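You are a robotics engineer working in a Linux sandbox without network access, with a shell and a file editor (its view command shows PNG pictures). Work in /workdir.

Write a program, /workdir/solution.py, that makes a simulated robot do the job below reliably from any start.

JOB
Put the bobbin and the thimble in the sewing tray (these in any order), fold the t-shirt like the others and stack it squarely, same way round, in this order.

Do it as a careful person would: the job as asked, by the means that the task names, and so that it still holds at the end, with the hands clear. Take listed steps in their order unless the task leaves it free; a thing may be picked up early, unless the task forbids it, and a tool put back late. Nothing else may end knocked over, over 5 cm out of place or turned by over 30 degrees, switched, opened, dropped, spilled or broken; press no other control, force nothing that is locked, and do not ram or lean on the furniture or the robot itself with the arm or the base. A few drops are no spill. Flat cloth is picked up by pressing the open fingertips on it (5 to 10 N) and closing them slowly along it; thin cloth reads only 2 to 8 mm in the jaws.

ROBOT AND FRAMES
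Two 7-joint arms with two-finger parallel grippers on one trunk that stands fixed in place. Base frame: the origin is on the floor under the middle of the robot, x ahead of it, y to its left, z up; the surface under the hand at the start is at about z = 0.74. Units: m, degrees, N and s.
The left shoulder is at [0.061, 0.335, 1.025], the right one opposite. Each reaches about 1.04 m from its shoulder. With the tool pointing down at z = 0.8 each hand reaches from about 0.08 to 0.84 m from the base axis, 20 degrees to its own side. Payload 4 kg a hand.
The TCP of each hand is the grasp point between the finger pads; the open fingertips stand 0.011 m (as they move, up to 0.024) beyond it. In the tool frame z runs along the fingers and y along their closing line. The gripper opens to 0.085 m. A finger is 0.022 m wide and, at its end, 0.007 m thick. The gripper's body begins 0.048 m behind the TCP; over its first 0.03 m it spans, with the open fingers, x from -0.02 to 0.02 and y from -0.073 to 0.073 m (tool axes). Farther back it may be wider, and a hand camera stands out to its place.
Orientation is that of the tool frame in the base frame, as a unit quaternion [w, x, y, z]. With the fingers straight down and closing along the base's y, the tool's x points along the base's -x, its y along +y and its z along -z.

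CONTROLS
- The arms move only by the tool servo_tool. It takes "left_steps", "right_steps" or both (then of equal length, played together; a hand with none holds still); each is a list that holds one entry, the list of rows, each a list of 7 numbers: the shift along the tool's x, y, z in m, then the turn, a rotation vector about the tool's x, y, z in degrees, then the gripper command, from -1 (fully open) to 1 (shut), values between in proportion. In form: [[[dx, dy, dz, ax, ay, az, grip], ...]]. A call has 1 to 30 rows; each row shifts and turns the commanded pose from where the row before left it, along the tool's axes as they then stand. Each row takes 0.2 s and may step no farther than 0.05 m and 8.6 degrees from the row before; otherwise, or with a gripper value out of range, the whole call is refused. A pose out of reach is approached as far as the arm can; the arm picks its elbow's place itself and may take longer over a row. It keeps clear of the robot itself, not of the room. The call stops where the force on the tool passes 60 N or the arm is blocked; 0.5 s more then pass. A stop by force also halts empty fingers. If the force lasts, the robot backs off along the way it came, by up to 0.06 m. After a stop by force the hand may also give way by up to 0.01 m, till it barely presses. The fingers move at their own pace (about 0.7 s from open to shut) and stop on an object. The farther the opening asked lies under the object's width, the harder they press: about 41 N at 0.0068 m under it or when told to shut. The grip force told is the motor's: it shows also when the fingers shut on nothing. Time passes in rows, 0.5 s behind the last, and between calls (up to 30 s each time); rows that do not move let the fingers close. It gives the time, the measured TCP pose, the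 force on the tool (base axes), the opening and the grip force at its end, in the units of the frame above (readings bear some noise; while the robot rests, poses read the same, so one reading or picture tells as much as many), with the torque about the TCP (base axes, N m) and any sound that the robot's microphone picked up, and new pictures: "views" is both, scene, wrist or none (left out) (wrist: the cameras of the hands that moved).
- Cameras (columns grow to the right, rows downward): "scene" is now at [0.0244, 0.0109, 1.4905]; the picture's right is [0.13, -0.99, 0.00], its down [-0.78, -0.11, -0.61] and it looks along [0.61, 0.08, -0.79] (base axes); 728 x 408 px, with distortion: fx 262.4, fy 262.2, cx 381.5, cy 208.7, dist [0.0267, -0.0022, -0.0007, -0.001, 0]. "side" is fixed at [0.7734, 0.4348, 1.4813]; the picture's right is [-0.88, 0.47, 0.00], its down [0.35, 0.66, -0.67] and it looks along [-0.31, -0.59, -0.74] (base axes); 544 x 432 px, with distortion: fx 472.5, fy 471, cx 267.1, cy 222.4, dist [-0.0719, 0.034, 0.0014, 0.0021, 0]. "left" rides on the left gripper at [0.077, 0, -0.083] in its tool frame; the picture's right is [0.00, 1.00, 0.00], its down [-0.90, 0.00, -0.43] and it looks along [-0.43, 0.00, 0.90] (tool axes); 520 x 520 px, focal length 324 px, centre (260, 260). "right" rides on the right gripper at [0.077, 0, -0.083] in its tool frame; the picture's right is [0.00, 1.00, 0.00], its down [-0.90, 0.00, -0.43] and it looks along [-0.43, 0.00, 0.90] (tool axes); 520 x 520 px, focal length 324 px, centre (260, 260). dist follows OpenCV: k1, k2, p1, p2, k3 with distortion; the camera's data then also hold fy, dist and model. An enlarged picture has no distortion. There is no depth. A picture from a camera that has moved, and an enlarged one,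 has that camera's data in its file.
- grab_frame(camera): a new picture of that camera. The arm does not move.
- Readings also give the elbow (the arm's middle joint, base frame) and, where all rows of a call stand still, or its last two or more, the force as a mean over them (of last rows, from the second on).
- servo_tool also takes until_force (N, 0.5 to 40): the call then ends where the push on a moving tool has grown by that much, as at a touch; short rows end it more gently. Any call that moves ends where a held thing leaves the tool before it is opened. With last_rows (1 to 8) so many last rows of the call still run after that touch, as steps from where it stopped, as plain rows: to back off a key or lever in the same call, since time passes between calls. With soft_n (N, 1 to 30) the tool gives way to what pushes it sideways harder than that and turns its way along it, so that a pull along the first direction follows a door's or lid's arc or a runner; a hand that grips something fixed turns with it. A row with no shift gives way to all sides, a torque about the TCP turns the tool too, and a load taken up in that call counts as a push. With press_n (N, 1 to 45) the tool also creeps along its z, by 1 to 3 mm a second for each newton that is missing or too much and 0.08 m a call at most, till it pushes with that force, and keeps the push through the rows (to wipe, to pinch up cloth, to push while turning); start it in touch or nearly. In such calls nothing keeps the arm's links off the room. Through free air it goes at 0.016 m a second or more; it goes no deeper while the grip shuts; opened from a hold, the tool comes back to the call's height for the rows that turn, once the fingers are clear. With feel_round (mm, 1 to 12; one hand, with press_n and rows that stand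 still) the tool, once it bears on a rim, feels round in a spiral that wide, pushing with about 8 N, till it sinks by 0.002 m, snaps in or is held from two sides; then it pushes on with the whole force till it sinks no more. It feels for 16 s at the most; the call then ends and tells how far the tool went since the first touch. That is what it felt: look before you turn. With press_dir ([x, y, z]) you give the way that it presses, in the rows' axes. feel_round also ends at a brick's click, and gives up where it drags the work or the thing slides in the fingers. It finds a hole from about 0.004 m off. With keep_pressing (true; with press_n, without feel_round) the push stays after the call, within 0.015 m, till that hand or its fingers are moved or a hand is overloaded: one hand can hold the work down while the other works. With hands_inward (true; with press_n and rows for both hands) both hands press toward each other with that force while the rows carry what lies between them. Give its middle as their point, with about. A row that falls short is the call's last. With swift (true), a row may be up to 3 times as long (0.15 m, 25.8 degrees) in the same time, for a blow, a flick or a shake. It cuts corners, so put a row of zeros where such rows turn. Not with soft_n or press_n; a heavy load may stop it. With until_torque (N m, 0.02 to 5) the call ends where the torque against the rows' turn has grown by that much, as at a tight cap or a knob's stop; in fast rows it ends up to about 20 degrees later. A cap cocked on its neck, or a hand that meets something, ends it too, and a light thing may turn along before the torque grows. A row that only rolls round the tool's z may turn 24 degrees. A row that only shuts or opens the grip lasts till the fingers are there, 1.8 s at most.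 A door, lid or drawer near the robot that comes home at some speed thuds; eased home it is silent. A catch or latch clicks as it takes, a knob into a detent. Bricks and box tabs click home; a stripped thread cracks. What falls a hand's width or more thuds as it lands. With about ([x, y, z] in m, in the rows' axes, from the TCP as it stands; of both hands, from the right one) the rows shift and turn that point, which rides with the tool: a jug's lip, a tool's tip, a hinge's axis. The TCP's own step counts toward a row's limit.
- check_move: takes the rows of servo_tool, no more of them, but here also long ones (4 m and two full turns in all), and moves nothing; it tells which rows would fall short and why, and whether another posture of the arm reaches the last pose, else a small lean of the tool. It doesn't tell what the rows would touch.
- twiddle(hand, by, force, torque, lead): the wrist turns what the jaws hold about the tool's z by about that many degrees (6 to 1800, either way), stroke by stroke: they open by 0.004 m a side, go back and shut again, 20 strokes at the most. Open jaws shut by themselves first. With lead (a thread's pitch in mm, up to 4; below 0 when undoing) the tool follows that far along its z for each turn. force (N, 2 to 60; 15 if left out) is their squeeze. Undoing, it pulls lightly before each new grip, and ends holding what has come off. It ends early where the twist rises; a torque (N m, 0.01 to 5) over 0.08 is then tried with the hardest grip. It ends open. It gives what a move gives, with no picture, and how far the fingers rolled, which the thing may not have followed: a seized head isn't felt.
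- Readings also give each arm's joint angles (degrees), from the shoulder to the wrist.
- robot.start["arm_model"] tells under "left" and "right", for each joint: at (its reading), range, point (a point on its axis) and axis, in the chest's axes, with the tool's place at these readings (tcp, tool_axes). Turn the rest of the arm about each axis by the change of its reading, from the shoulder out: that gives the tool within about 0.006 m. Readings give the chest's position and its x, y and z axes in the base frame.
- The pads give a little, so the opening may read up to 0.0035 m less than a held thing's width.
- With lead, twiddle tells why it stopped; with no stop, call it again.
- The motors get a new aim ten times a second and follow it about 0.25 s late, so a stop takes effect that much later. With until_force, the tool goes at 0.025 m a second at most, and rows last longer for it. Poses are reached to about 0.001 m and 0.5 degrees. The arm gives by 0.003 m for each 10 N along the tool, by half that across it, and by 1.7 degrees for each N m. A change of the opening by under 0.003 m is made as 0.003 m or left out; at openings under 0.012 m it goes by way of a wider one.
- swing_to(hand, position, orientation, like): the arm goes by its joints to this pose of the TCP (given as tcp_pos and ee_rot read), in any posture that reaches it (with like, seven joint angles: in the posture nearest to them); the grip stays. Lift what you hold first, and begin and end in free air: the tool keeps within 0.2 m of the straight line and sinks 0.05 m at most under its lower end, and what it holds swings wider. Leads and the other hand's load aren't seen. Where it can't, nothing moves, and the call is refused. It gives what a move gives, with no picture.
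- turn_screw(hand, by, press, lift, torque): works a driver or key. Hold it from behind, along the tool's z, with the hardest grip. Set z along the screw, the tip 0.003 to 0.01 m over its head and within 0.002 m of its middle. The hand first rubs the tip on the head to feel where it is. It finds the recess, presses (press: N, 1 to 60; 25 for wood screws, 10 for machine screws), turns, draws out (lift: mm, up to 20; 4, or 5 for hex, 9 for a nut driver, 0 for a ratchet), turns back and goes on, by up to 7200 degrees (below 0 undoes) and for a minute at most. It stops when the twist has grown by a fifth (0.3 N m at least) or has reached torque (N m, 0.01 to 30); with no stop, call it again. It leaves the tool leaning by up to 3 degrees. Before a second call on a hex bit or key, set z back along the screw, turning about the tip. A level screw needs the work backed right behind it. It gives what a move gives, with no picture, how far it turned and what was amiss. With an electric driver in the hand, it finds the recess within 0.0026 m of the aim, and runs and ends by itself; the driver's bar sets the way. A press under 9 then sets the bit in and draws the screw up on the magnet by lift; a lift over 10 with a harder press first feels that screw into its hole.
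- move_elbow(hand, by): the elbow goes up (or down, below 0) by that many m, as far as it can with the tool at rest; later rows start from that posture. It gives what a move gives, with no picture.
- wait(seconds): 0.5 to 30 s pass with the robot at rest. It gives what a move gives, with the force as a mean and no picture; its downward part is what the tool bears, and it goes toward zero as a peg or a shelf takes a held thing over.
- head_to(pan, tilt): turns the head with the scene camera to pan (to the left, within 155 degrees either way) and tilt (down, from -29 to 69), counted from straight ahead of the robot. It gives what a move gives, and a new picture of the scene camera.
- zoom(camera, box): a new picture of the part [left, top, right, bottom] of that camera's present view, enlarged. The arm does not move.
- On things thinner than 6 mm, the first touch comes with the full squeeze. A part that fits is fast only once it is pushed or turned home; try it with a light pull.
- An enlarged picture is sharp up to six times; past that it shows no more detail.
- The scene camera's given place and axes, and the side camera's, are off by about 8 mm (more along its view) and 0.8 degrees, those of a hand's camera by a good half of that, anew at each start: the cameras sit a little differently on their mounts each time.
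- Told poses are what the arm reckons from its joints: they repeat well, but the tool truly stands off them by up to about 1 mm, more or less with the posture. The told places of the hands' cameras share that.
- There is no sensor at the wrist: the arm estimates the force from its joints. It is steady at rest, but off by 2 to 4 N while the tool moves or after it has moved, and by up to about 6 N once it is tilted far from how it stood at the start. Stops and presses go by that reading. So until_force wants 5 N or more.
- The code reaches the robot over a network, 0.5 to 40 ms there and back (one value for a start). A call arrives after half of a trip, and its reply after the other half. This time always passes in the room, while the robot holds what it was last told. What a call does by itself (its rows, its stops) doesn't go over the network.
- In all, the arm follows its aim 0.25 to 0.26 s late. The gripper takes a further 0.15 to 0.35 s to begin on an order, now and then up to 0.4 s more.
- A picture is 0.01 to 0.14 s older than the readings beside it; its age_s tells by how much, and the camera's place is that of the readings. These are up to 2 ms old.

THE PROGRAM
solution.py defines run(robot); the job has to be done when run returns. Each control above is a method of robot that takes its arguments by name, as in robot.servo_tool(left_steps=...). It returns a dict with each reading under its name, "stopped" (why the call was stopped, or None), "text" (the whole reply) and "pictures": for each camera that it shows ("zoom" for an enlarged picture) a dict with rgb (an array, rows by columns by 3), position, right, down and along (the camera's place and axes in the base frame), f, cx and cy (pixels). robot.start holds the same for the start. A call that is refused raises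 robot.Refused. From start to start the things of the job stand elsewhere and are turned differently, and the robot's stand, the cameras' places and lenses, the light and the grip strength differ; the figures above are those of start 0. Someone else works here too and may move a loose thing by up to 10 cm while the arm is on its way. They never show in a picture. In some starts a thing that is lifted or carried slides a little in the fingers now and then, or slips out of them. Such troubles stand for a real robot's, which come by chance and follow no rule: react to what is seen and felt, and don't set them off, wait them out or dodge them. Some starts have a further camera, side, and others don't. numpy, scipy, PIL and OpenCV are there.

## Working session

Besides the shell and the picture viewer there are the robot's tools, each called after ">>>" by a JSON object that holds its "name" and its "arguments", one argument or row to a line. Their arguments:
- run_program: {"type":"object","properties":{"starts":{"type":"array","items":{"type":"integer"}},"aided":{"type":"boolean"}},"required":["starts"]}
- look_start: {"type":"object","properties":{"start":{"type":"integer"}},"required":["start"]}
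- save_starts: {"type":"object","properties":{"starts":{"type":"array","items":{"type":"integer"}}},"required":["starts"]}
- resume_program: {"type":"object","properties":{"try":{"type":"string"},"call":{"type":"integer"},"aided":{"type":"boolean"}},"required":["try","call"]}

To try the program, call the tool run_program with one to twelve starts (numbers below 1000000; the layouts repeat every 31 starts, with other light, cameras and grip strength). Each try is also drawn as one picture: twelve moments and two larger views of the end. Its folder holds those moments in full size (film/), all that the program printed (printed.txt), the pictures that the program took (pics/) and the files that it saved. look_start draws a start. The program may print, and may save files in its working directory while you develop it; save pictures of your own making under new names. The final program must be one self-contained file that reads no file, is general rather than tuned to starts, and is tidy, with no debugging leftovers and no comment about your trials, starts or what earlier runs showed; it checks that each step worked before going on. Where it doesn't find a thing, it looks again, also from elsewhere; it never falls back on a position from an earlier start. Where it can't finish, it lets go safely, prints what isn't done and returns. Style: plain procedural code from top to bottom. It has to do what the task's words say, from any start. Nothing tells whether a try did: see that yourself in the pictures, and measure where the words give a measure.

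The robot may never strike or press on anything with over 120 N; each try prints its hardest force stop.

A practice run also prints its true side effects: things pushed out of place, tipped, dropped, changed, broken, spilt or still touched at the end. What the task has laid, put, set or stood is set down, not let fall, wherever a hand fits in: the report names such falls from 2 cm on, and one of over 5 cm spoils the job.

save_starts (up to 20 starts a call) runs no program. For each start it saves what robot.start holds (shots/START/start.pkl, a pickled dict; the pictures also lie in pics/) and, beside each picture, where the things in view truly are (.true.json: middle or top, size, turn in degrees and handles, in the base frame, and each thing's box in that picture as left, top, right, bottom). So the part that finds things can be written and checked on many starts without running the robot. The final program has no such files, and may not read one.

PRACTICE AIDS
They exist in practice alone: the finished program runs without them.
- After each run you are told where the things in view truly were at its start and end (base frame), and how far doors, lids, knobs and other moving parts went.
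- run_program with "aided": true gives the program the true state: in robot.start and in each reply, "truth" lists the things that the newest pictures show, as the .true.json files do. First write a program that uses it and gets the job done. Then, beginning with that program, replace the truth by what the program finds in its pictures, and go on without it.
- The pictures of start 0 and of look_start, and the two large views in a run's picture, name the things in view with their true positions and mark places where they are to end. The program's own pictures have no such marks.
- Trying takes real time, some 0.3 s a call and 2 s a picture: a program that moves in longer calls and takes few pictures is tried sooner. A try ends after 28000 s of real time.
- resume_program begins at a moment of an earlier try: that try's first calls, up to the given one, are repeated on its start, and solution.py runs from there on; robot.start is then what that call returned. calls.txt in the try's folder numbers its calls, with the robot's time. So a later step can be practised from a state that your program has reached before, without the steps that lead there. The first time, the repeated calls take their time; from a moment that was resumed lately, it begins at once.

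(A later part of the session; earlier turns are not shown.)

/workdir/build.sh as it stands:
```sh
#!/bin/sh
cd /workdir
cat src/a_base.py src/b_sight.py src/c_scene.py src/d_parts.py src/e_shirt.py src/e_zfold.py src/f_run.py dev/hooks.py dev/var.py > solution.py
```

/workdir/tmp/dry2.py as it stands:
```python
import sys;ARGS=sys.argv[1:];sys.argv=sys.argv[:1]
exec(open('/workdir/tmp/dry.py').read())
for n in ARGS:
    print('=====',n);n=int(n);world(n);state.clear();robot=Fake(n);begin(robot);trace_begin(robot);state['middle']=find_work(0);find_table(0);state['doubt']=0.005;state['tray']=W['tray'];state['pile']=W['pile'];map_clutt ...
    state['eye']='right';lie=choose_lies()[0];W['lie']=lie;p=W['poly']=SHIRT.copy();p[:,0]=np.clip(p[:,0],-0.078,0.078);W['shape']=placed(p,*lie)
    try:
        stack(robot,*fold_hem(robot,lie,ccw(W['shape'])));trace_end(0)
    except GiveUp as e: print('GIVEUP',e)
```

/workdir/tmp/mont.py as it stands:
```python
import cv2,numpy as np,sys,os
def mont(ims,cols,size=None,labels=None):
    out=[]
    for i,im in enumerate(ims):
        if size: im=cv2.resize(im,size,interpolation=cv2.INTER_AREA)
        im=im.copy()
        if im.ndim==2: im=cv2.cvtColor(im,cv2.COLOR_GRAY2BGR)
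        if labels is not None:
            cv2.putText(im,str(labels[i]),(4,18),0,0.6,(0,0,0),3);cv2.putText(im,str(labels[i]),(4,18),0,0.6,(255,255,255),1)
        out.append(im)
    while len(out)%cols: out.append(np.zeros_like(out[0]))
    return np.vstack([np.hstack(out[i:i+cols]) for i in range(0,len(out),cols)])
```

```bash
cd /workdir && cat src/d_parts.py dev/exp.py tmp/x.py tmp/up.py; ls runs | tail -30; cat tmp/dry.py
```

```text
# ---------------------------------------------------------------- the bobbin and the thimble

# Each part's kind of pixel, the level at which its patch lies, its radius, and the fingertips' height for the grip.
PARTS = {"bobbin": ("pink", 0.026, 0.015, 0.009), "thimble": ("metal", 0.02, 0.01, 0.005)}


def find_part(views, name, near, within):
    """Where the part stands, or None."""
    kind, level, radius, _ = PARTS[name]
    cell = 0.001 if within < 0.2 else 0.002
    grid = grid_round(near, within, cell)
    off = norm(grid_round((0, 0), 0.03, cell))
    disc, ring = (off < 0.8 * radius).astype(np.float32), ((off > radius + 0.008) & (off < radius + 0.015)).astype(np.float32)
    scores, patches = [], []
    for view in views:
        patch = sample(view, kind, at_height(grid, level))
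        patch[on_table(behind(view, grid, level, 0.0)) < (0.002 if kind == "metal" else -0.03)] = np.nan
        seen = cv2.filter2D(np.isfinite(patch).astype(np.float32), -1, disc / disc.sum()) > 0.8
        patches.append(np.nan_to_num(patch))
        score = cv2.filter2D(patches[-1], -1, disc / disc.sum()) - 2 * cv2.filter2D(patches[-1], -1, ring / ring.sum())
        scores.append(np.where(seen, score, np.nan))
    score = np.nansum(scores, 0) / (np.isfinite(scores).sum(0) + 0.3)
    score[(on_table(grid, 0.03) < 0.03) | (clutter_gap(grid) < 0.03) | (box_gap(grid, state["pile"]) < 0)] = 0
    score -= 0.3 * np.maximum(norm(grid - state["middle"]) - 0.4, 0)
    trace("part", name, score.max(), grid[np.unravel_index(score.argmax(), score.shape)])  #D
    if score.max() < 0.2:
        return None
    place = grid[np.unravel_index(score.argmax(), score.shape)]
    for _ in range(3):
        weights = np.sum(patches, 0) * (norm(grid - place) < radius + 0.009)
        place = np.average(grid.reshape(-1, 2), 0, weights.ravel())
    return place


def search_part(robot, name, near):
    """Looks for the part at the given place and then all round it. Gives its place, or None, and the last views."""
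    depth, length = heading(state["table"][0]), heading(state["table"][0] + 90)
    for aside, distance in ((0 * depth, 0.3), (-0.12 * depth, 0.42), (0.2 * length, 0.42), (-0.2 * length, 0.42), (0.2 * depth, 0.42)):
        hand = min(HANDS, key=lambda h: norm(near + aside - shoulder(h)))
        views = look(robot, near + aside, distance, hand=hand)
        place = find_part(views, name, near + aside, 0.19 if distance < 0.4 else 0.35) if views else None
        if place is not None:
            break
    return place, views


def awkwardness(views, name, place):
    """For each yaw in steps of 15 degrees, how much is in the open fingers' way or points a corner at them."""
    kind, level, radius, _ = PARTS[name]
    yaws = np.arange(0, 180, 15)
    out = np.arange(radius + 0.012, 0.055, 0.003)
    feet = np.array([(a, b) for a in np.r_[out, -out] for b in np.arange(-0.014, 0.015, 0.004)])
    points = place + feet[:, :1] * heading(yaws + 90)[:, None] + feet[:, 1:] * heading(yaws)[:, None]
    busy = sum(agreed(views, other, at_height(points, 0.015)) for other in ("cloth", "blue", "pink", "metal"))
    corners = place + (radius + 0.002) * heading(yaws[:, None] + np.add.outer([0, 90, 180, 270], [-14, -7, 0, 7, 14]).ravel())
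    return dict(zip(yaws, 30 * busy.mean(1) + 30 * agreed(views, kind, at_height(corners, level - 0.006)).mean(1) ** 2))


def plan_part(name, place, slot, views):
    """A way that takes the part at its place and sets it down at the slot in the tray."""
    low = PARTS[name][3]
    costs, routes = awkwardness(views, name, place), []
    across = state["tray"][1]
    for hand in sorted(HANDS, key=lambda h: max(norm(place - shoulder(h)), norm(slot - shoulder(h)))):
        options = []
        for yaw in sorted(costs, key=lambda y: costs[y] + abs(wrap(y - middle_yaw(hand, place), 180)) / 90)[:2]:
            end = yaw + wrap(across - yaw, 180)
            upright = (8, 8, 3)
            options.append((costs[yaw], [
                key(place, 0.14, yaw, FIRM), key(place, 0.06, yaw, upright), key(place, low, yaw, upright),
                key(place, low + 0.04, yaw, upright), key(slot, low + 0.04, end, upright),
                key(slot, low + 0.002, end, upright), key(slot, 0.13, end, FIRM)]))
        routes.append(plan({hand: options}))
        if routes[-1][0] < 6:
            break
    return min(routes, key=lambda route: route[0])


def pick_and_place(robot, name, place, slot, views):
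    """One try at putting the part into the tray. Gives where to look for the part next."""
    radius = PARTS[name][2]
    spots = set_out(robot, plan_part(name, place, slot, views))
    (hand, way), = spots.items()
    state["grip"][hand] = grip_for(0.085)
    for _ in range(3):
        glide(robot, {hand: way[1:2]}, views="wrist")
        seen = find_part([view_of(state["now"], hand)], name, place, 0.04) if hand in state["now"]["pictures"] else None
        trace("hover", name, hand, place, seen)  #D
        if seen is None or norm(seen - place) > 0.02:
            glide(robot, {hand: way[:1]})
            return place
        shift, place = seen - place, seen
        way[:4, :2] += shift
        if norm(shift) < 0.005:
            break
    hold_still(robot, {hand: 2 * radius + 0.026})
    if not glide(robot, {hand: way[1:3]}, 0.02):
        hold_still(robot, {hand: 0})
    held = 1.4 * radius < opening(hand) < 2 * radius + 0.012
    trace("grip", name, opening(hand), held)  #D
    if held and not glide(robot, {hand: way[3:5]}, 0.03) and opening(hand) > radius:
        glide(robot, {hand: way[5:6]}, 0.005, until_force=6)
        trace("set", here(hand), state["now"]["stopped"])  #D
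    place = here(hand)[:2]
    hold_still(robot, {hand: 2 * radius + 0.016})
    glide(robot, {hand: [raised(here(hand), 0.11)]})
    return place


def put_parts_in_tray(robot, survey_views):
    """Puts both parts into the tray and sees that they are there. Gives the names of those that are not."""
    places = {name: find_part(survey_views, name, state["middle"], 0.6) for name in PARTS}
    left_out = []
    for name in PARTS:
        place, views = places[name], survey_views
        if place is None:
            place, views = search_part(robot, name, (state["middle"] + state["tray"][0]) / 2)
        for _ in range(8):
            if place is None or box_gap(place, state["tray"]) < -0.008:
                break
            centre, angle, size = state["tray"]
            slots = [centre + side * size[0] * 0.21 * heading(angle) for side in (1, -1)]
            inside = [p for other, p in places.items() if other != name and p is not None and box_gap(p, state["tray"]) < 0]
            slot = max(slots, key=lambda s: norm(s - inside[0]) if inside else -norm(s - place))
            place, views = search_part(robot, name, pick_and_place(robot, name, place, slot, views))
        places[name] = place
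        if place is None or box_gap(place, state["tray"]) > -0.008:
            left_out.append(name)
    return left_out

def peek(tag):
    robot=state['robot'];c=here('right')[:3]-[0,0,0.07]
    if not T('peek',1): return
    if 'peeked' not in state:
        state['peeked']=1
        d=-heading(state['pile'][1]+100);w=viewpoint(np.zeros(2),0.33,bearing(d)+180,62*d);w[:3]+=c-[0,0,TABLE_Z+0.02]
        w[3]=middle_yaw('left',w)+wrap(w[3]-middle_yaw('left',w));j=elbow_up('left',w)
        m=safety({'left':w[None,None]},{'left':j,'right':joints_of('right')})[0].min();trace('peek',w,m)
        if m>-1: swing(robot,'left',j,w)
    cv2.imwrite(tag+'.jpg',hold_still(robot,{'left':0.085},views='wrist')['pictures']['left']['rgb'][...,::-1])


def resumed(robot, run):
    state.update(pickle.load(open('/workdir/runs/%s/state.pkl' % run, 'rb'))[0])
    state['grip'] = {h: -1.0 for h in HANDS}; note(robot.start); mark_obstacles()
    state['robot'] = robot; state['t0'] = time.time(); state['n'] = 0
    _ = ('side', 'scene') if os.path.exists('/workdir/runs/%s/pics/000_side.png' % run) else ('scene',)
    TUNE.update(XT); trace('TUNE', TUNE)


def run(robot):
    try:
        resumed(robot, '020_start179')
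        lie = np.array([0.505, -0.16]), 104.0
        def see(lie):
            outline, views = see_shirt(robot, placed((0, 0.085), *lie), lie[1], 0.33, 0.013)
            lie, length, width = squared_up(outline, lie)
            trace_top("bundle", views, outline, [lie[0]], lie, length, width)
            return lie, length
        lie, length = see(lie)
        for turned, shift, t in ((35, (0.0, -0.04), {}), (-40, (-0.03, 0.0), {'syaw': 0})):
            TUNE.update(t)
            goal = placed((0, length / 2), *lie) + shift - length / 2 * heading(lie[1] + turned), lie[1] + turned
            slide_bundle(robot, lie, length, goal); trace('goal', goal)
            lie, length = see(goal)
        stack(robot, lie, length)
        trace_end(robot, 'pre')
        smooth(robot)
        trace_end(robot)
    except Exception: trace(traceback.format_exc()); print("EXC")
import sys; sys.path.insert(0,'/workdir/tmp')
from mont import *
import glob
runs=[r for n in sys.argv[1].split(',') for r in sorted(glob.glob(f'/workdir/runs/{n}_*'),key=lambda r:int(r.split('start')[-1]))]
pats=sys.argv[2].split(',');sz=int(sys.argv[3]);ims=[];lab=[]
for r in runs:
  for p in pats:
    fs=sorted(glob.glob(f'{r}/{p}.jpg'),key=os.path.getmtime)
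    ims.append(cv2.resize(cv2.imread(fs[-1]),(sz,sz),interpolation=cv2.INTER_AREA) if fs else np.zeros((sz,sz,3),np.uint8));lab.append(r.split('/')[-1].replace('start','')+' '+p.strip('_*') if p==pats[0] else '')
cv2.imwrite('/workdir/tmp/a.png',mont(ims,int(sys.argv[4]) if len(sys.argv)>4 else len(pats),None,lab))
import sys,re,glob,cv2,numpy as np,os
sys.path.insert(0,'/workdir/tmp')
from mont import mont
runs=[r for n in sys.argv[1].split(',') for r in sorted(glob.glob(f'/workdir/runs/{n}_*'),key=lambda r:int(r.split('start')[-1]))]
tags=sys.argv[2].split(',');k=float(sys.argv[3]);ims=[];lab=[]
for r in runs:
    L=open(r+'/log.txt').read()
    for t in tags:
        m=re.findall(r'\d+ %s \(+\[[^\]]*\] (\S+?)\)'%t,L);fs=sorted(glob.glob(f'{r}/{t}_*.jpg'),key=os.path.getmtime)
        w=int((400 if t=='flat' else 330 if t=='side-1' else 240)*k);h=int(400*k)
        if not m or not fs: ims.append(np.zeros((h,w,3),np.uint8));continue
        a=cv2.imread(fs[-1]);M=cv2.getRotationMatrix2D((240,240),-float(m[-1]),k);M[:,2]+=(w/2-240,h/2-240)
        b=cv2.warpAffine(a,M,(w,h));cv2.putText(b,r.split('start')[-1],(3,14),0,0.5,(255,255,255),1);ims.append(b)
n=int(sys.argv[4])*len(tags);ims+=[np.zeros_like(ims[i%len(tags)]) for i in range(-len(ims)%n)]
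cv2.imwrite('/workdir/tmp/a.png',np.vstack([np.hstack(ims[i:i+n]) for i in range(0,len(ims),n)]))
022_start179
023_start179
024_start179
025_start179
026_start179
027_start179
028_start0
028_start1
028_start10
028_start13
028_start14
028_start18
028_start2
028_start23
028_start28
028_start30
028_start6
028_start7
029_start0
029_start1
029_start10
029_start12
029_start13
029_start18
029_start2
029_start23
029_start28
029_start30
029_start4
029_start7
import sys,os,pickle,copy,json,glob
os.environ['DRY']='1'
exec(compile(open('/workdir/solution.py').read(),'/workdir/solution.py','exec'))
sys.path.insert(0,'/workdir/tmp')
import kin
OVER=eval(os.environ.get('TUNE','{}'))
def variant(v,k): return OVER
W={}
class Fake:
    class Refused(Exception): pass
    def __init__(s,n):
        s.start=kin.load(n);s.start.setdefault('stopped',None);s.r={k:v for k,v in s.start.items()}
    def set(s,h,q):
        _,_,p,R=chain(h,q);x,y,z,w=Rotation.from_matrix(R).as_quat()
        s.r=dict(s.r);s.r[h+'_joint angles']=q.round(1).tolist();s.r[h+'_tcp_pos']=p;s.r[h+'_ee_rot']=[w,x,y,z]
        lo,hi=state['model'][h]['range'].T
        if (q<lo).any() or (q>hi).any(): print('   LIMIT',h,q.round())
        g=arms_gap(*[np.array(s.r[k+'_joint angles']) for k in HANDS]).min()
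        if g<-0.004: print('   ARMSGAP %.3f'%g)
    def swing_to(s,hand,position,orientation,like): s.set(hand,np.array(like));s.r['time']+=2;return s.r
    def grab_frame(s,camera): return s.r
    def servo_tool(s,**k):
        for h in HANDS:
            if h+'_steps' not in k: continue
            p,R=pose(h);P=[];A=[]
            for row in k[h+'_steps'][0]:
                row=np.array(row)
                if norm(row[:3])>0.05 or norm(row[3:6])>8.6: raise s.Refused(str(row))
                p=p+R@row[:3];R=R@turn(np.radians(row[3:6]));P.append(p);A.append(R)
            q=follow(h,joints_of(h),np.array(P+P[-1:])[None],np.array(A+A[-1:])[None])[0,-1]
            if norm(chain(h,q)[2]-p)>0.004: print('   SHORT',h,norm(chain(h,q)[2]-p))
            W[h]=q;s.r[h+'_opening']=max(W.get('hold',0.011),(1-row[6])*0.0425)
        for h in HANDS:
            if h+'_steps' in k: s.r[h+'_joint angles']=W[h].tolist()
        for h in HANDS:
            if h+'_steps' in k: s.set(h,W[h])
        s.r['time']+=0.5+0.2*len(P);s.r['stopped']=None
        return s.r
real={k:globals()[k] for k in('view_of','find_table','find_pile','find_tray','pick_and_place','lay_flat','fold_side','look','fold_hem','slide')}
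def view_of(reply,camera): return {'camera':camera}
def calibrate(v): pass
def find_work(v): return (W['pile'][0]+W['heap'][0])/2
def find_table(v):
    a,f,wy=W['table'];state['table']=(a,f);state['walls']=[(-heading(a),-(f+0.65)),(heading(a+90),wy)]
def find_tray(v,n,w): return W['tray']
def find_pile(v,n,w): return W['pile']
def map_clutter(v):
    a,f,wy=W['table'];g=grid_round(state['middle'],0.8,0.01);h=np.zeros(g.shape[:2]);L=lambda x,y:(f+x)*heading(a)+(wy+y)*heading(a+90)
    h[box_gap(g,(L(0.21,0.78),a,(0.224,0.085)))<0.008]=0.08;h[box_gap(g,(L(0.53,0.95),a,(0.22,0.45)))<0.008]=0.16
    state['heights']=g,h;mark_obstacles()
def find_part(v,name,near,within): return W[name]
def awkwardness(v,p,r): return {y:0 for y in range(0,180,15)}
def pick_and_place(robot,name,place,slot,views):
    W['hold']=2*PARTS[name][2];r=real['pick_and_place'](robot,name,place,slot,views);W[name]=r;W['hold']=0.011;return r
def look(robot,target,*a,**k):
    r=real['look'](robot,target,*a,**k)
    if not r: print('   NOLOOK',target,a,k)
    return r
HEAP=np.array([(0.465,-0.233),(0.505,-0.272),(0.623,-0.224),(0.645,-0.17),(0.62,-0.10),(0.57,-0.08),(0.511,-0.072),(0.493,-0.205)])
def ccw(p):
    p=along_edges(np.array(p),0.001);return ndimage.gaussian_filter1d(p if cv2.contourArea(p.astype(np.float32),oriented=True)>0 else p[::-1],1.2,axis=0,mode='wrap')
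def shirt_outline(v,near,level,on_pile=False): return ccw(W['shape'])
def seen_closer(v,o,c): return o,c
def lay_flat(robot,corners,lie):
    r=real['lay_flat'](robot,corners,lie)
    if r: W['lie']=lie;W['poly']=SHIRT.copy();W['shape']=placed(SHIRT,*lie)
    return r
def fold_side(robot,lie,outline,side,*a,**k):
    r=real['fold_side'](robot,lie,outline,side,*a,**k);p=W['poly'];p[:,0]=side*np.minimum(side*p[:,0],0.08);W['shape']=placed(p,*W['lie']);return r
real['take_cloth']=take_cloth;real['plan_hem']=plan_hem
def plan_hem(lie,length,outline): W['hem']=1;return real['plan_hem'](lie,length,outline)
def take_cloth(*a):
    r=real['take_cloth'](*a)
    if W.pop('hem',0): p=W['poly'];p[:,1]=np.maximum(p[:,1],0.15);W['shape']=placed(p,*W['lie'])
    return r
def slide(robot,a,b,t,*k):
    real['slide'](robot,a,b,t,*k);W['shape']=placed(W['shape']-a,b,t+90);W['lie']=(placed(W['lie'][0]-a,b,t+90),W['lie'][1]+t)
def trace_end(r,tag=''): trace('END real %.0f'%(time.time()-state['t0']))
def trace_top(*a): pass
def trace_survey(*a): pass
def world(n):
    t=kin.truth(n);W.clear();h=t['baby t-shirt'];oc=np.array(h['own_corners'])[:,:2]
    if 'upright holder' in t and n!=14: ho=t['upright holder'];W['table']=(0.0,ho['centre'][0]-0.21,ho['centre'][1]-0.79)
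    else:
        state.clear();begin(Fake(n));vs=[real['view_of'](kin.load(n),c) for c in('scene','left','right')];state['middle']=np.array(h['centre'][:2]);real['find_table'](vs)
        W['table']=(*state['table'],state['walls'][1][1]);print('table',W['table'])
    a=W['table'][0];p=t.get('folded baby t-shirt')
    if p: W['pile']=(np.array(p['centre'][:2]),a+wrap(p['yaw']+90-a,180),np.array([0.178,0.163]))
    else: W['pile']=(np.array(h['centre'][:2])+placed((0.25,0.05),0,a),a,np.array([0.178,0.163]))
    tr=t['sewing tray'];W['tray']=(np.array(tr['centre'][:2]),tr['yaw'],np.array([0.13,0.1]))
    for k in PARTS: W[k]=np.array(t[k]['centre'][:2]) if k in t else W['tray'][0]+placed((0.15,-0.1),0,a)
    W['heap']=(np.array(h['centre'][:2]),);rot=bearing(oc[2]-oc[1])-bearing(np.array([0.055,0.158]))
    W['shape']=placed(HEAP-(0.555,-0.17),W['heap'][0],rot+90)
for n in sys.argv[1:]:
    print('=====',n);world(int(n));state.clear();run(Fake(int(n)))
```

```bash
cd /workdir && python3 tmp/up.py 029 flat,side-1,side1 0.6 3 && cp tmp/a.png tmp/b.png && python3 tmp/x.py 029 'bundle_*,end' 250 6
```

```text
(no output)
```

View /workdir/tmp/b.png

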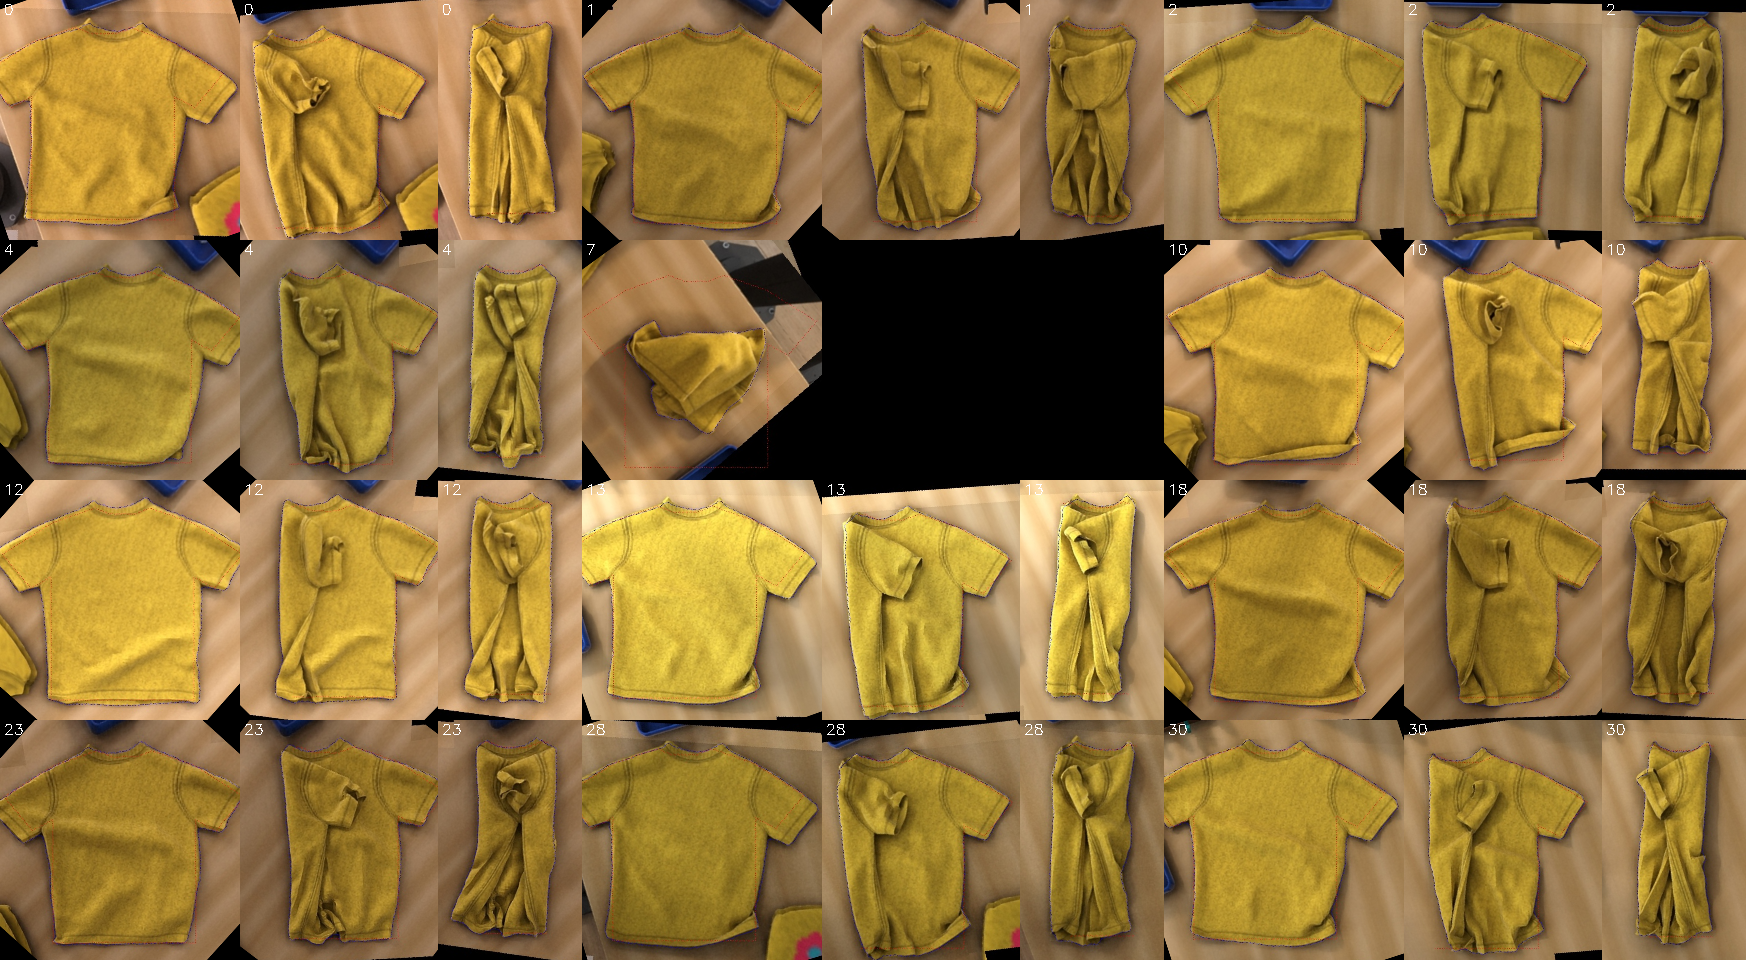

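View /workdir/tmp/a.png

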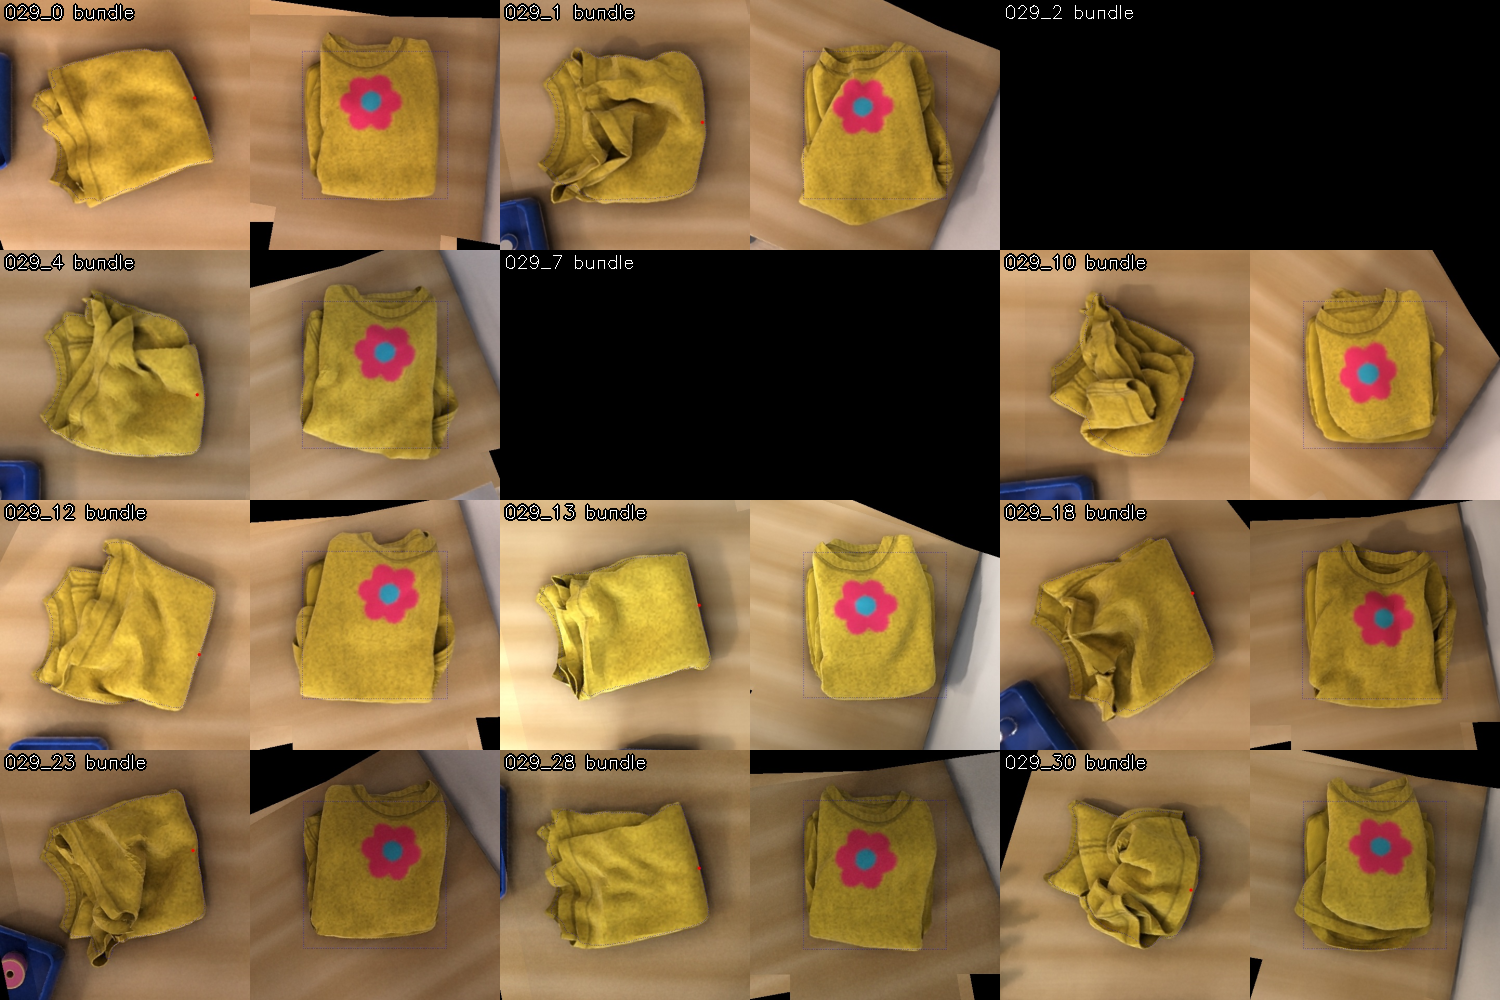

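```bash
cd /workdir && cat tmp/t21.py; cat dry.sh dry2.sh tmp/dsum.py; python3 tmp/t21.py >/dev/null 2>&1; ls -la tmp/a.png
```

```text
import sys;sys.argv=sys.argv[:1]
exec(open('/workdir/tmp/dry.py').read())
from mont import mont
def trace(*a): W['t']=a
ims=[];lab=[]
for n in range(31):
    world(n);state.clear();begin(Fake(n));state['middle']=find_work(0);find_table(0);state['tray']=W['tray'];state['pile']=W['pile'];map_clutter(0)
    lies=choose_lies();f=W['t'][1]
    im=np.full((300,330,3),255,np.uint8);P=lambda p:np.c_[(0.55-np.atleast_2d(p)[:,1])*240,(1.2-np.atleast_2d(p)[:,0])*240].astype(np.int32)
    g=grid_round((0.6,0),0.9,0.004).reshape(-1,2)
    for m,c in((on_table(g)>0,(190,220,240)),(clutter_gap(g)<0,(90,90,90)),(box_gap(g,state['tray'])<0,(255,0,0)),(box_gap(g,state['pile'])<0,(0,190,220))):
        q=P(g[m]);q=q[(q>=0).all(1)&(q[:,0]<330)&(q[:,1]<300)];im[q[:,1],q[:,0]]=c
    cv2.polylines(im,[P(W['shape'])],True,(0,150,0));cv2.polylines(im,[P(placed(SHIRT,*lies[0]))],True,(0,0,255))
    cv2.line(im,*map(tuple,P([state['pile'][0],state['pile'][0]+0.08*heading(state['pile'][1])])),(0,0,0))
    for h in HANDS: cv2.circle(im,tuple(P(shoulder(h))[0]),4,(0,0,0),-1);cv2.circle(im,tuple(P(shoulder(h))[0]),int(0.72*240),(160,160,160),1)
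    ims.append(im);lab.append('%d c%.1f a%.0f r%.0f'%(n,f[0],f[2]-state['table'][0],f[3]*1000))
cv2.imwrite('tmp/a.png',mont(ims,7,None,lab))
cd /workdir; ./build.sh; python3 tmp/dry.py 24 10 6 8 28 12 23 16 22 4 9 27 30 15 > tmp/d1.txt 2>&1 &
python3 tmp/dry.py 0 1 2 3 5 7 11 13 17 18 19 20 21 25 26 29 > tmp/d2.txt 2>&1; wait
cd /workdir; ./build.sh; python3 tmp/dry2.py 24 10 6 8 28 12 23 16 22 4 9 27 30 15 29 > tmp/d1.txt 2>&1 &
python3 tmp/dry2.py 0 1 2 3 5 7 11 13 17 18 19 20 21 25 26 > tmp/d2.txt 2>&1; wait; python3 tmp/dsum.py tmp/d1.txt tmp/d2.txt
import re,sys
for f in sys.argv[1:]:
  for blk in open(f).read().split('=====')[1:]:
    n=blk.split()[0];r=re.findall(r'route (\w+) (\S+) (\{.*?\})',blk)
    print(n,' '.join('%s %.0f%s'%(a,float(b),''.join(re.findall(r'\d',c)) .join('[]') if a=='hem' else '') for a,b,c in r),'pat',[round(float(x)) for x in re.findall(r' pat (\S+)',blk)],{k:blk.count(k) for k in('LIMIT','ARMSGAP','SHORT','NOLOOK','GIVEUP','Traceback','tight') if k in blk})
-rw-r--r-- 1 agent agent 266943 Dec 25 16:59 tmp/a.png
```

View /workdir/tmp/a.png

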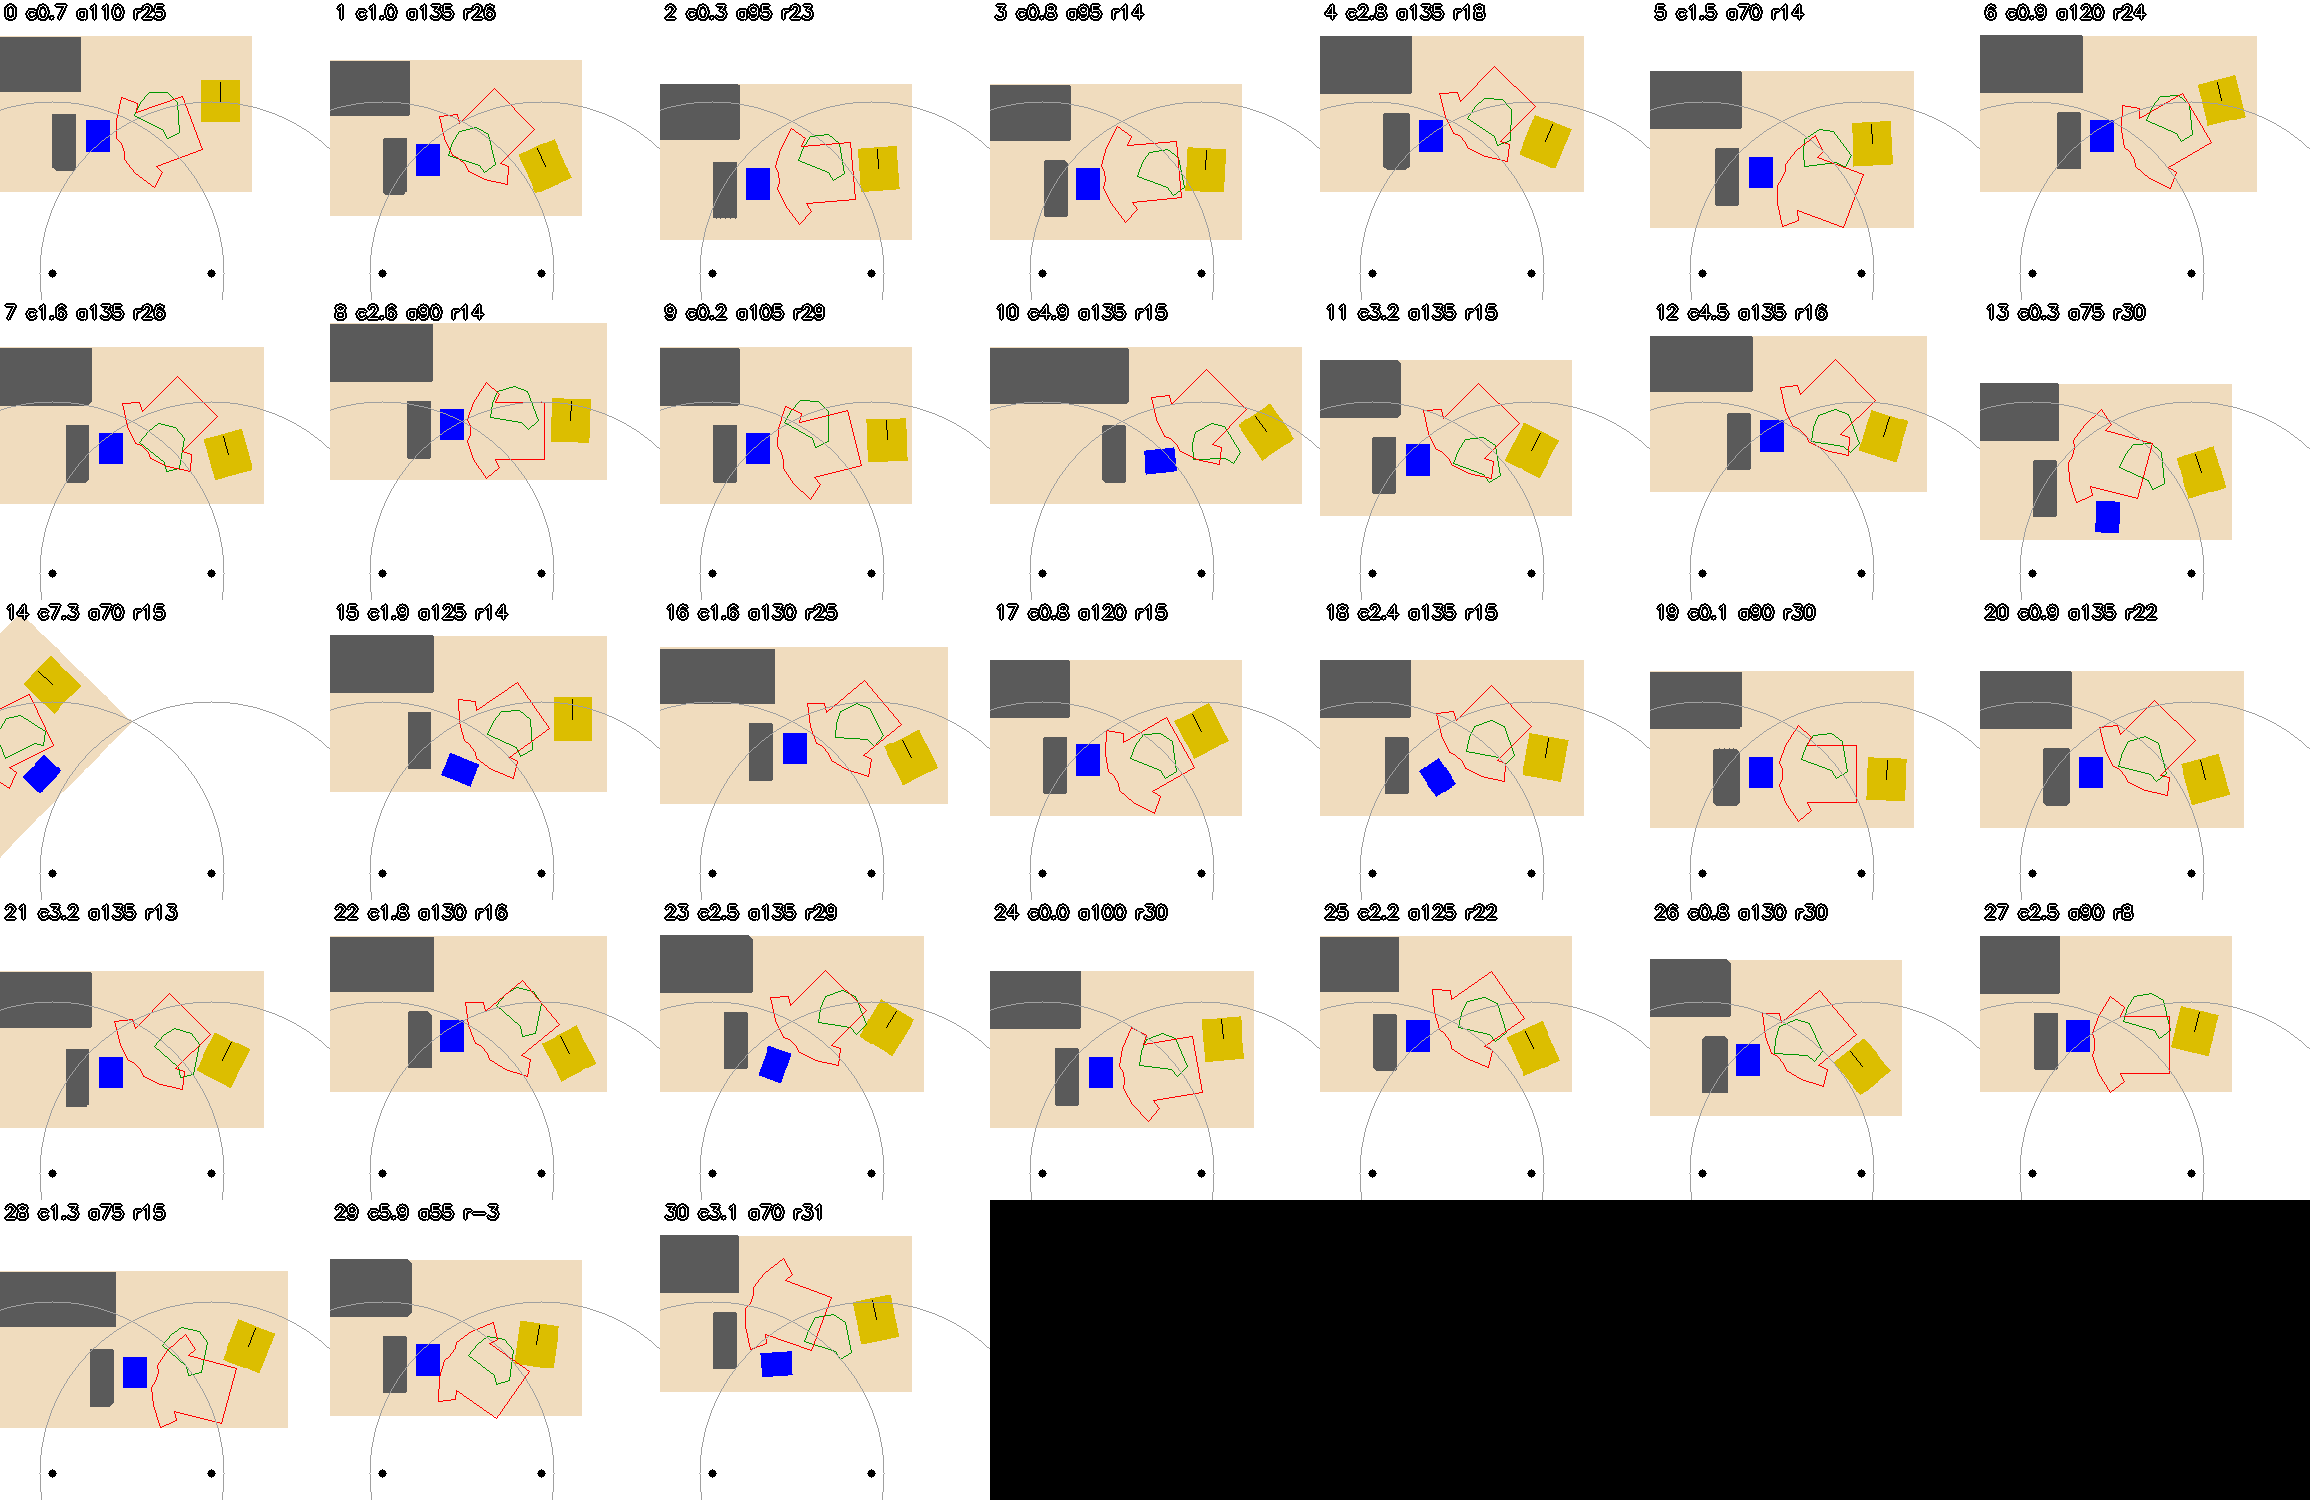

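```bash
cd /workdir && for r in runs/029_*; do echo "== $r $(grep -h 'route side' $r/log.txt | sed 's/real [0-9]*//; s/route side//' | tr '\n' '|') $(grep -h '^[0-9]* flat' $r/log.txt | cut -c1-50)"; done; grep -h STOP runs/029_*/log.txt | cut -c1-260; grep -h "left the tool" runs/029_start*/calls.txt | head -3 | cut -c1-600; tail -5 runs/029_start4/calls.txt | cut -c1-300
```

```text
== runs/029_start0 171  10.54 {'left': 1, 'right': 0}  (-165 156.7)|225  21.73 {'left': 1, 'right': 0}  (23.75 -69.94)| 171 flat (([ 0.51  -0.247] 70.95) 0.006949 0.0421)
== runs/029_start1 224  9.004 {'left': 1, 'right': 1}  (-105.7 -69.13)|269  3.953 {'left': 0, 'right': 1}  (8.484 83.55)| 224 flat (([ 0.749 -0.234] 132.7) 0.006817 0.03833
== runs/029_start10 184  25.31 {'left': 0, 'right': 0}  (171.3 227.5)|247  15.88 {'left': 1, 'right': 1}  (88.34 88.65)| 184 flat (([ 0.821 -0.439] 137.9) 0.007522 0.0441)
== runs/029_start12 194  27.28 {'left': 1, 'right': 1}  (-95.99 -63.86)|237  18.32 {'left': 1, 'right': 0}  (-255.9 -52.08)| 194 flat (([ 0.861 -0.308] 131.6) 0.009489 0.02788
== runs/029_start13 215  5.654 {'left': 1, 'right': 0}  (-166.6 156.8)|255  5.613 {'left': 1, 'right': 1}  (27.63 3.034)| 215 flat (([ 0.477 -0.162] 70.53) 0.006861 0.03932
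== runs/029_start18 198  9.999 {'left': 1, 'right': 1}  (-95.25 -63.88)|248  3.692 {'left': 0, 'right': 1}  (8.504 68.51)| 198 flat (([ 0.758 -0.237] 132.5) 0.00674 0.03215)
== runs/029_start2 206  1.05 {'left': 1, 'right': 0}  (-136.7 189.6)|271  8.075 {'left': 0, 'right': 1}  (-26.69 -0.4276)| 206 flat (([ 0.435 -0.257] 90.59) 0.007313 0.0334)
== runs/029_start23 215  22.68 {'left': 0, 'right': 1}  (181.7 -52.35)|268  9.345 {'left': 1, 'right': 0}  (-264.3 -49.15)| 215 flat (([ 0.826 -0.216] 132.2) 0.006009 0.0323)
== runs/029_start28 188  9.036 {'left': 1, 'right': 0}  (-167.6 162.5)|233  22.17 {'left': 1, 'right': 0}  (28.18 -73.38)| 188 flat (([ 0.386 -0.401] 73.4) 0.007562 0.04254)
== runs/029_start30 201  40.32 {'left': 0, 'right': 1}  (115.9 -127.1)|254  17.43 {'left': 1, 'right': 0}  (26.16 -83.32)| 201 flat (([ 0.681 -0.122] 72.02) 0.007394 0.03923
== runs/029_start4 183  22.53 {'left': 1, 'right': 1}  (-99.37 -51.18)|238  12.68 {'left': 1, 'right': 0}  (-265 -29.67)| 183 flat (([ 0.848 -0.264] 138.2) 0.006777 0.04116
== runs/029_start7  177 flat (([0.588 0.042] -126.1) 0.06234 0.1095) t
478 STOP stopped in row 11 (right hand): the arm was blocked (upper arm on something outside); the commanded pose is no [-22.   5.  -2. 101.  -0.  74.   0.] [-43.  21. -33. 130. -23.  10. 150.] [-1. -0. -1.] [ 0. -6. -3.]
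480 STOP stopped in row 1 (right hand): the arm was blocked (upper arm on something outside); the commanded pose is now [-22.   5.  -2. 101.  -0.  74.  -0.] [-43.  21. -34. 130. -23.  10. 150.] [-1.  0. -2.] [ 2. -0.  0.]
507 STOP stopped in row 2 (right hand): the held thing left the tool; the commanded pose is now the measured one [-22.   5.  -2. 101.  -0.  74.   1.] [ -3.  32.  -2. 103.   2.  45.  24.] [-3.  2. -0.] [ 1. -1. -1.]
299 STOP stopped in row 2 (left hand): the arm was blocked (arm near the robot's body); the commanded pose is now the m [ 92.  53.  30. 117.  74.  21. -29.] [ 59.  46.  30. 125.  62.  14. -11.] [-0.  2.  0.] [1. 1. 3.]
326 STOP stopped in row 3 (right hand): the held thing left the tool; the commanded pose is now the measured one [-19.   5.   2. 101.  -0.  74.   0.] [ 24.  65.  17.  30. -16.  83. -67.] [-1.  1.  1.] [ 0.  2. -4.]
408 STOP stopped in row 3 (right hand): the held thing left the tool; the commanded pose is now the measured one [-20.   5.   1. 102.  -0.  73.   0.] [ 22.  67.  -1.  28.   4.  73. -27.] [-2. -0.  0.] [ 0.  3. -4.]
154 STOP stopped in row 4 (right hand): the held thing left the tool; the commanded pose is now the measured one [ 34.  49.   3.  63.  -4.  67. -18.] [ 10.  30.  -8. 104.   1.  44. -85.] [-2.  1. -0.] [-1. -2.  3.]
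181 480.2 s swing_to
182 480.9 s servo_tool
183 483.4 s swing_to
184 484.1 s servo_tool
185 487.1 s swing_to
```

```bash
cd /workdir && cat > tmp/corner.py <<'E'
import sys,re,glob,cv2,numpy as np,os
runs=[r for n in sys.argv[1].split(',') for r in sorted(glob.glob(f'/workdir/runs/{n}_*'),key=lambda r:int(r.split('start')[-1]))]
ims=[]
for r in runs:
    L=open(r+'/log.txt').read();m=re.findall(r'\d+ flat \(+\[[^\]]*\] (\S+?)\)',L);fs=sorted(glob.glob(f'{r}/flat_*.jpg'),key=os.path.getmtime)
    if not m: continue
    k=1.5;a=cv2.imread(fs[-1]);M=cv2.getRotationMatrix2D((240,240),-float(m[-1]),k);M[:,2]+=(-240+30,-240-30)
    b=cv2.warpAffine(a,M,(260,250),flags=cv2.INTER_CUBIC);cv2.putText(b,r.split('start')[-1],(3,14),0,0.5,(255,255,255),1);ims.append(b)
ims+=[ims[0]*0]*(-len(ims)%6)
cv2.imwrite('/workdir/tmp/a.png',np.vstack([np.hstack(ims[i:i+6]) for i in range(0,len(ims),6)]))
E
python3 tmp/corner.py 029,020; grep -h TUNE runs/020_*/log.txt | cut -c1-150; ls -d runs/020_*
```

```text
0 TUNE {}
0 TUNE {'lean0': 8, 'tilt': 0.0, 'phi': 0, 'drag': 0.085}
0 TUNE {'slide': 0.014, 'tilt': 0.0, 'phi': 0, 'drag': 0.085}
0 TUNE {'slide': 0.014, 'w0': 0.024, 'deep0': 0.0, 'tilt': 0.0, 'phi': 0, 'drag': 0.085}
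0 TUNE {'lean0': 8}
0 TUNE {'tilt': 0.0, 'phi': 0, 'drag': 0.085}
0 TUNE {'lean0': 8, 'phi': 0, 'tilt': 1.0, 'drag': 0.05}
0 TUNE {'slide': 0.014, 'phi': 0, 'tilt': 1.0, 'drag': 0.05}
0 TUNE {'slide': 0.014, 'w0': 0.024, 'deep0': 0.0, 'phi': 0, 'tilt': 1.0, 'drag': 0.05}
0 TUNE {'phi': 0, 'tilt': 1.0, 'drag': 0.05}
0 TUNE {'slide': 0.014}
0 TUNE {'slide': 0.014, 'w0': 0.024, 'deep0': 0.0}
runs/020_start117
runs/020_start148
runs/020_start179
runs/020_start210
runs/020_start24
runs/020_start241
runs/020_start272
runs/020_start303
runs/020_start334
runs/020_start365
runs/020_start55
runs/020_start86
```

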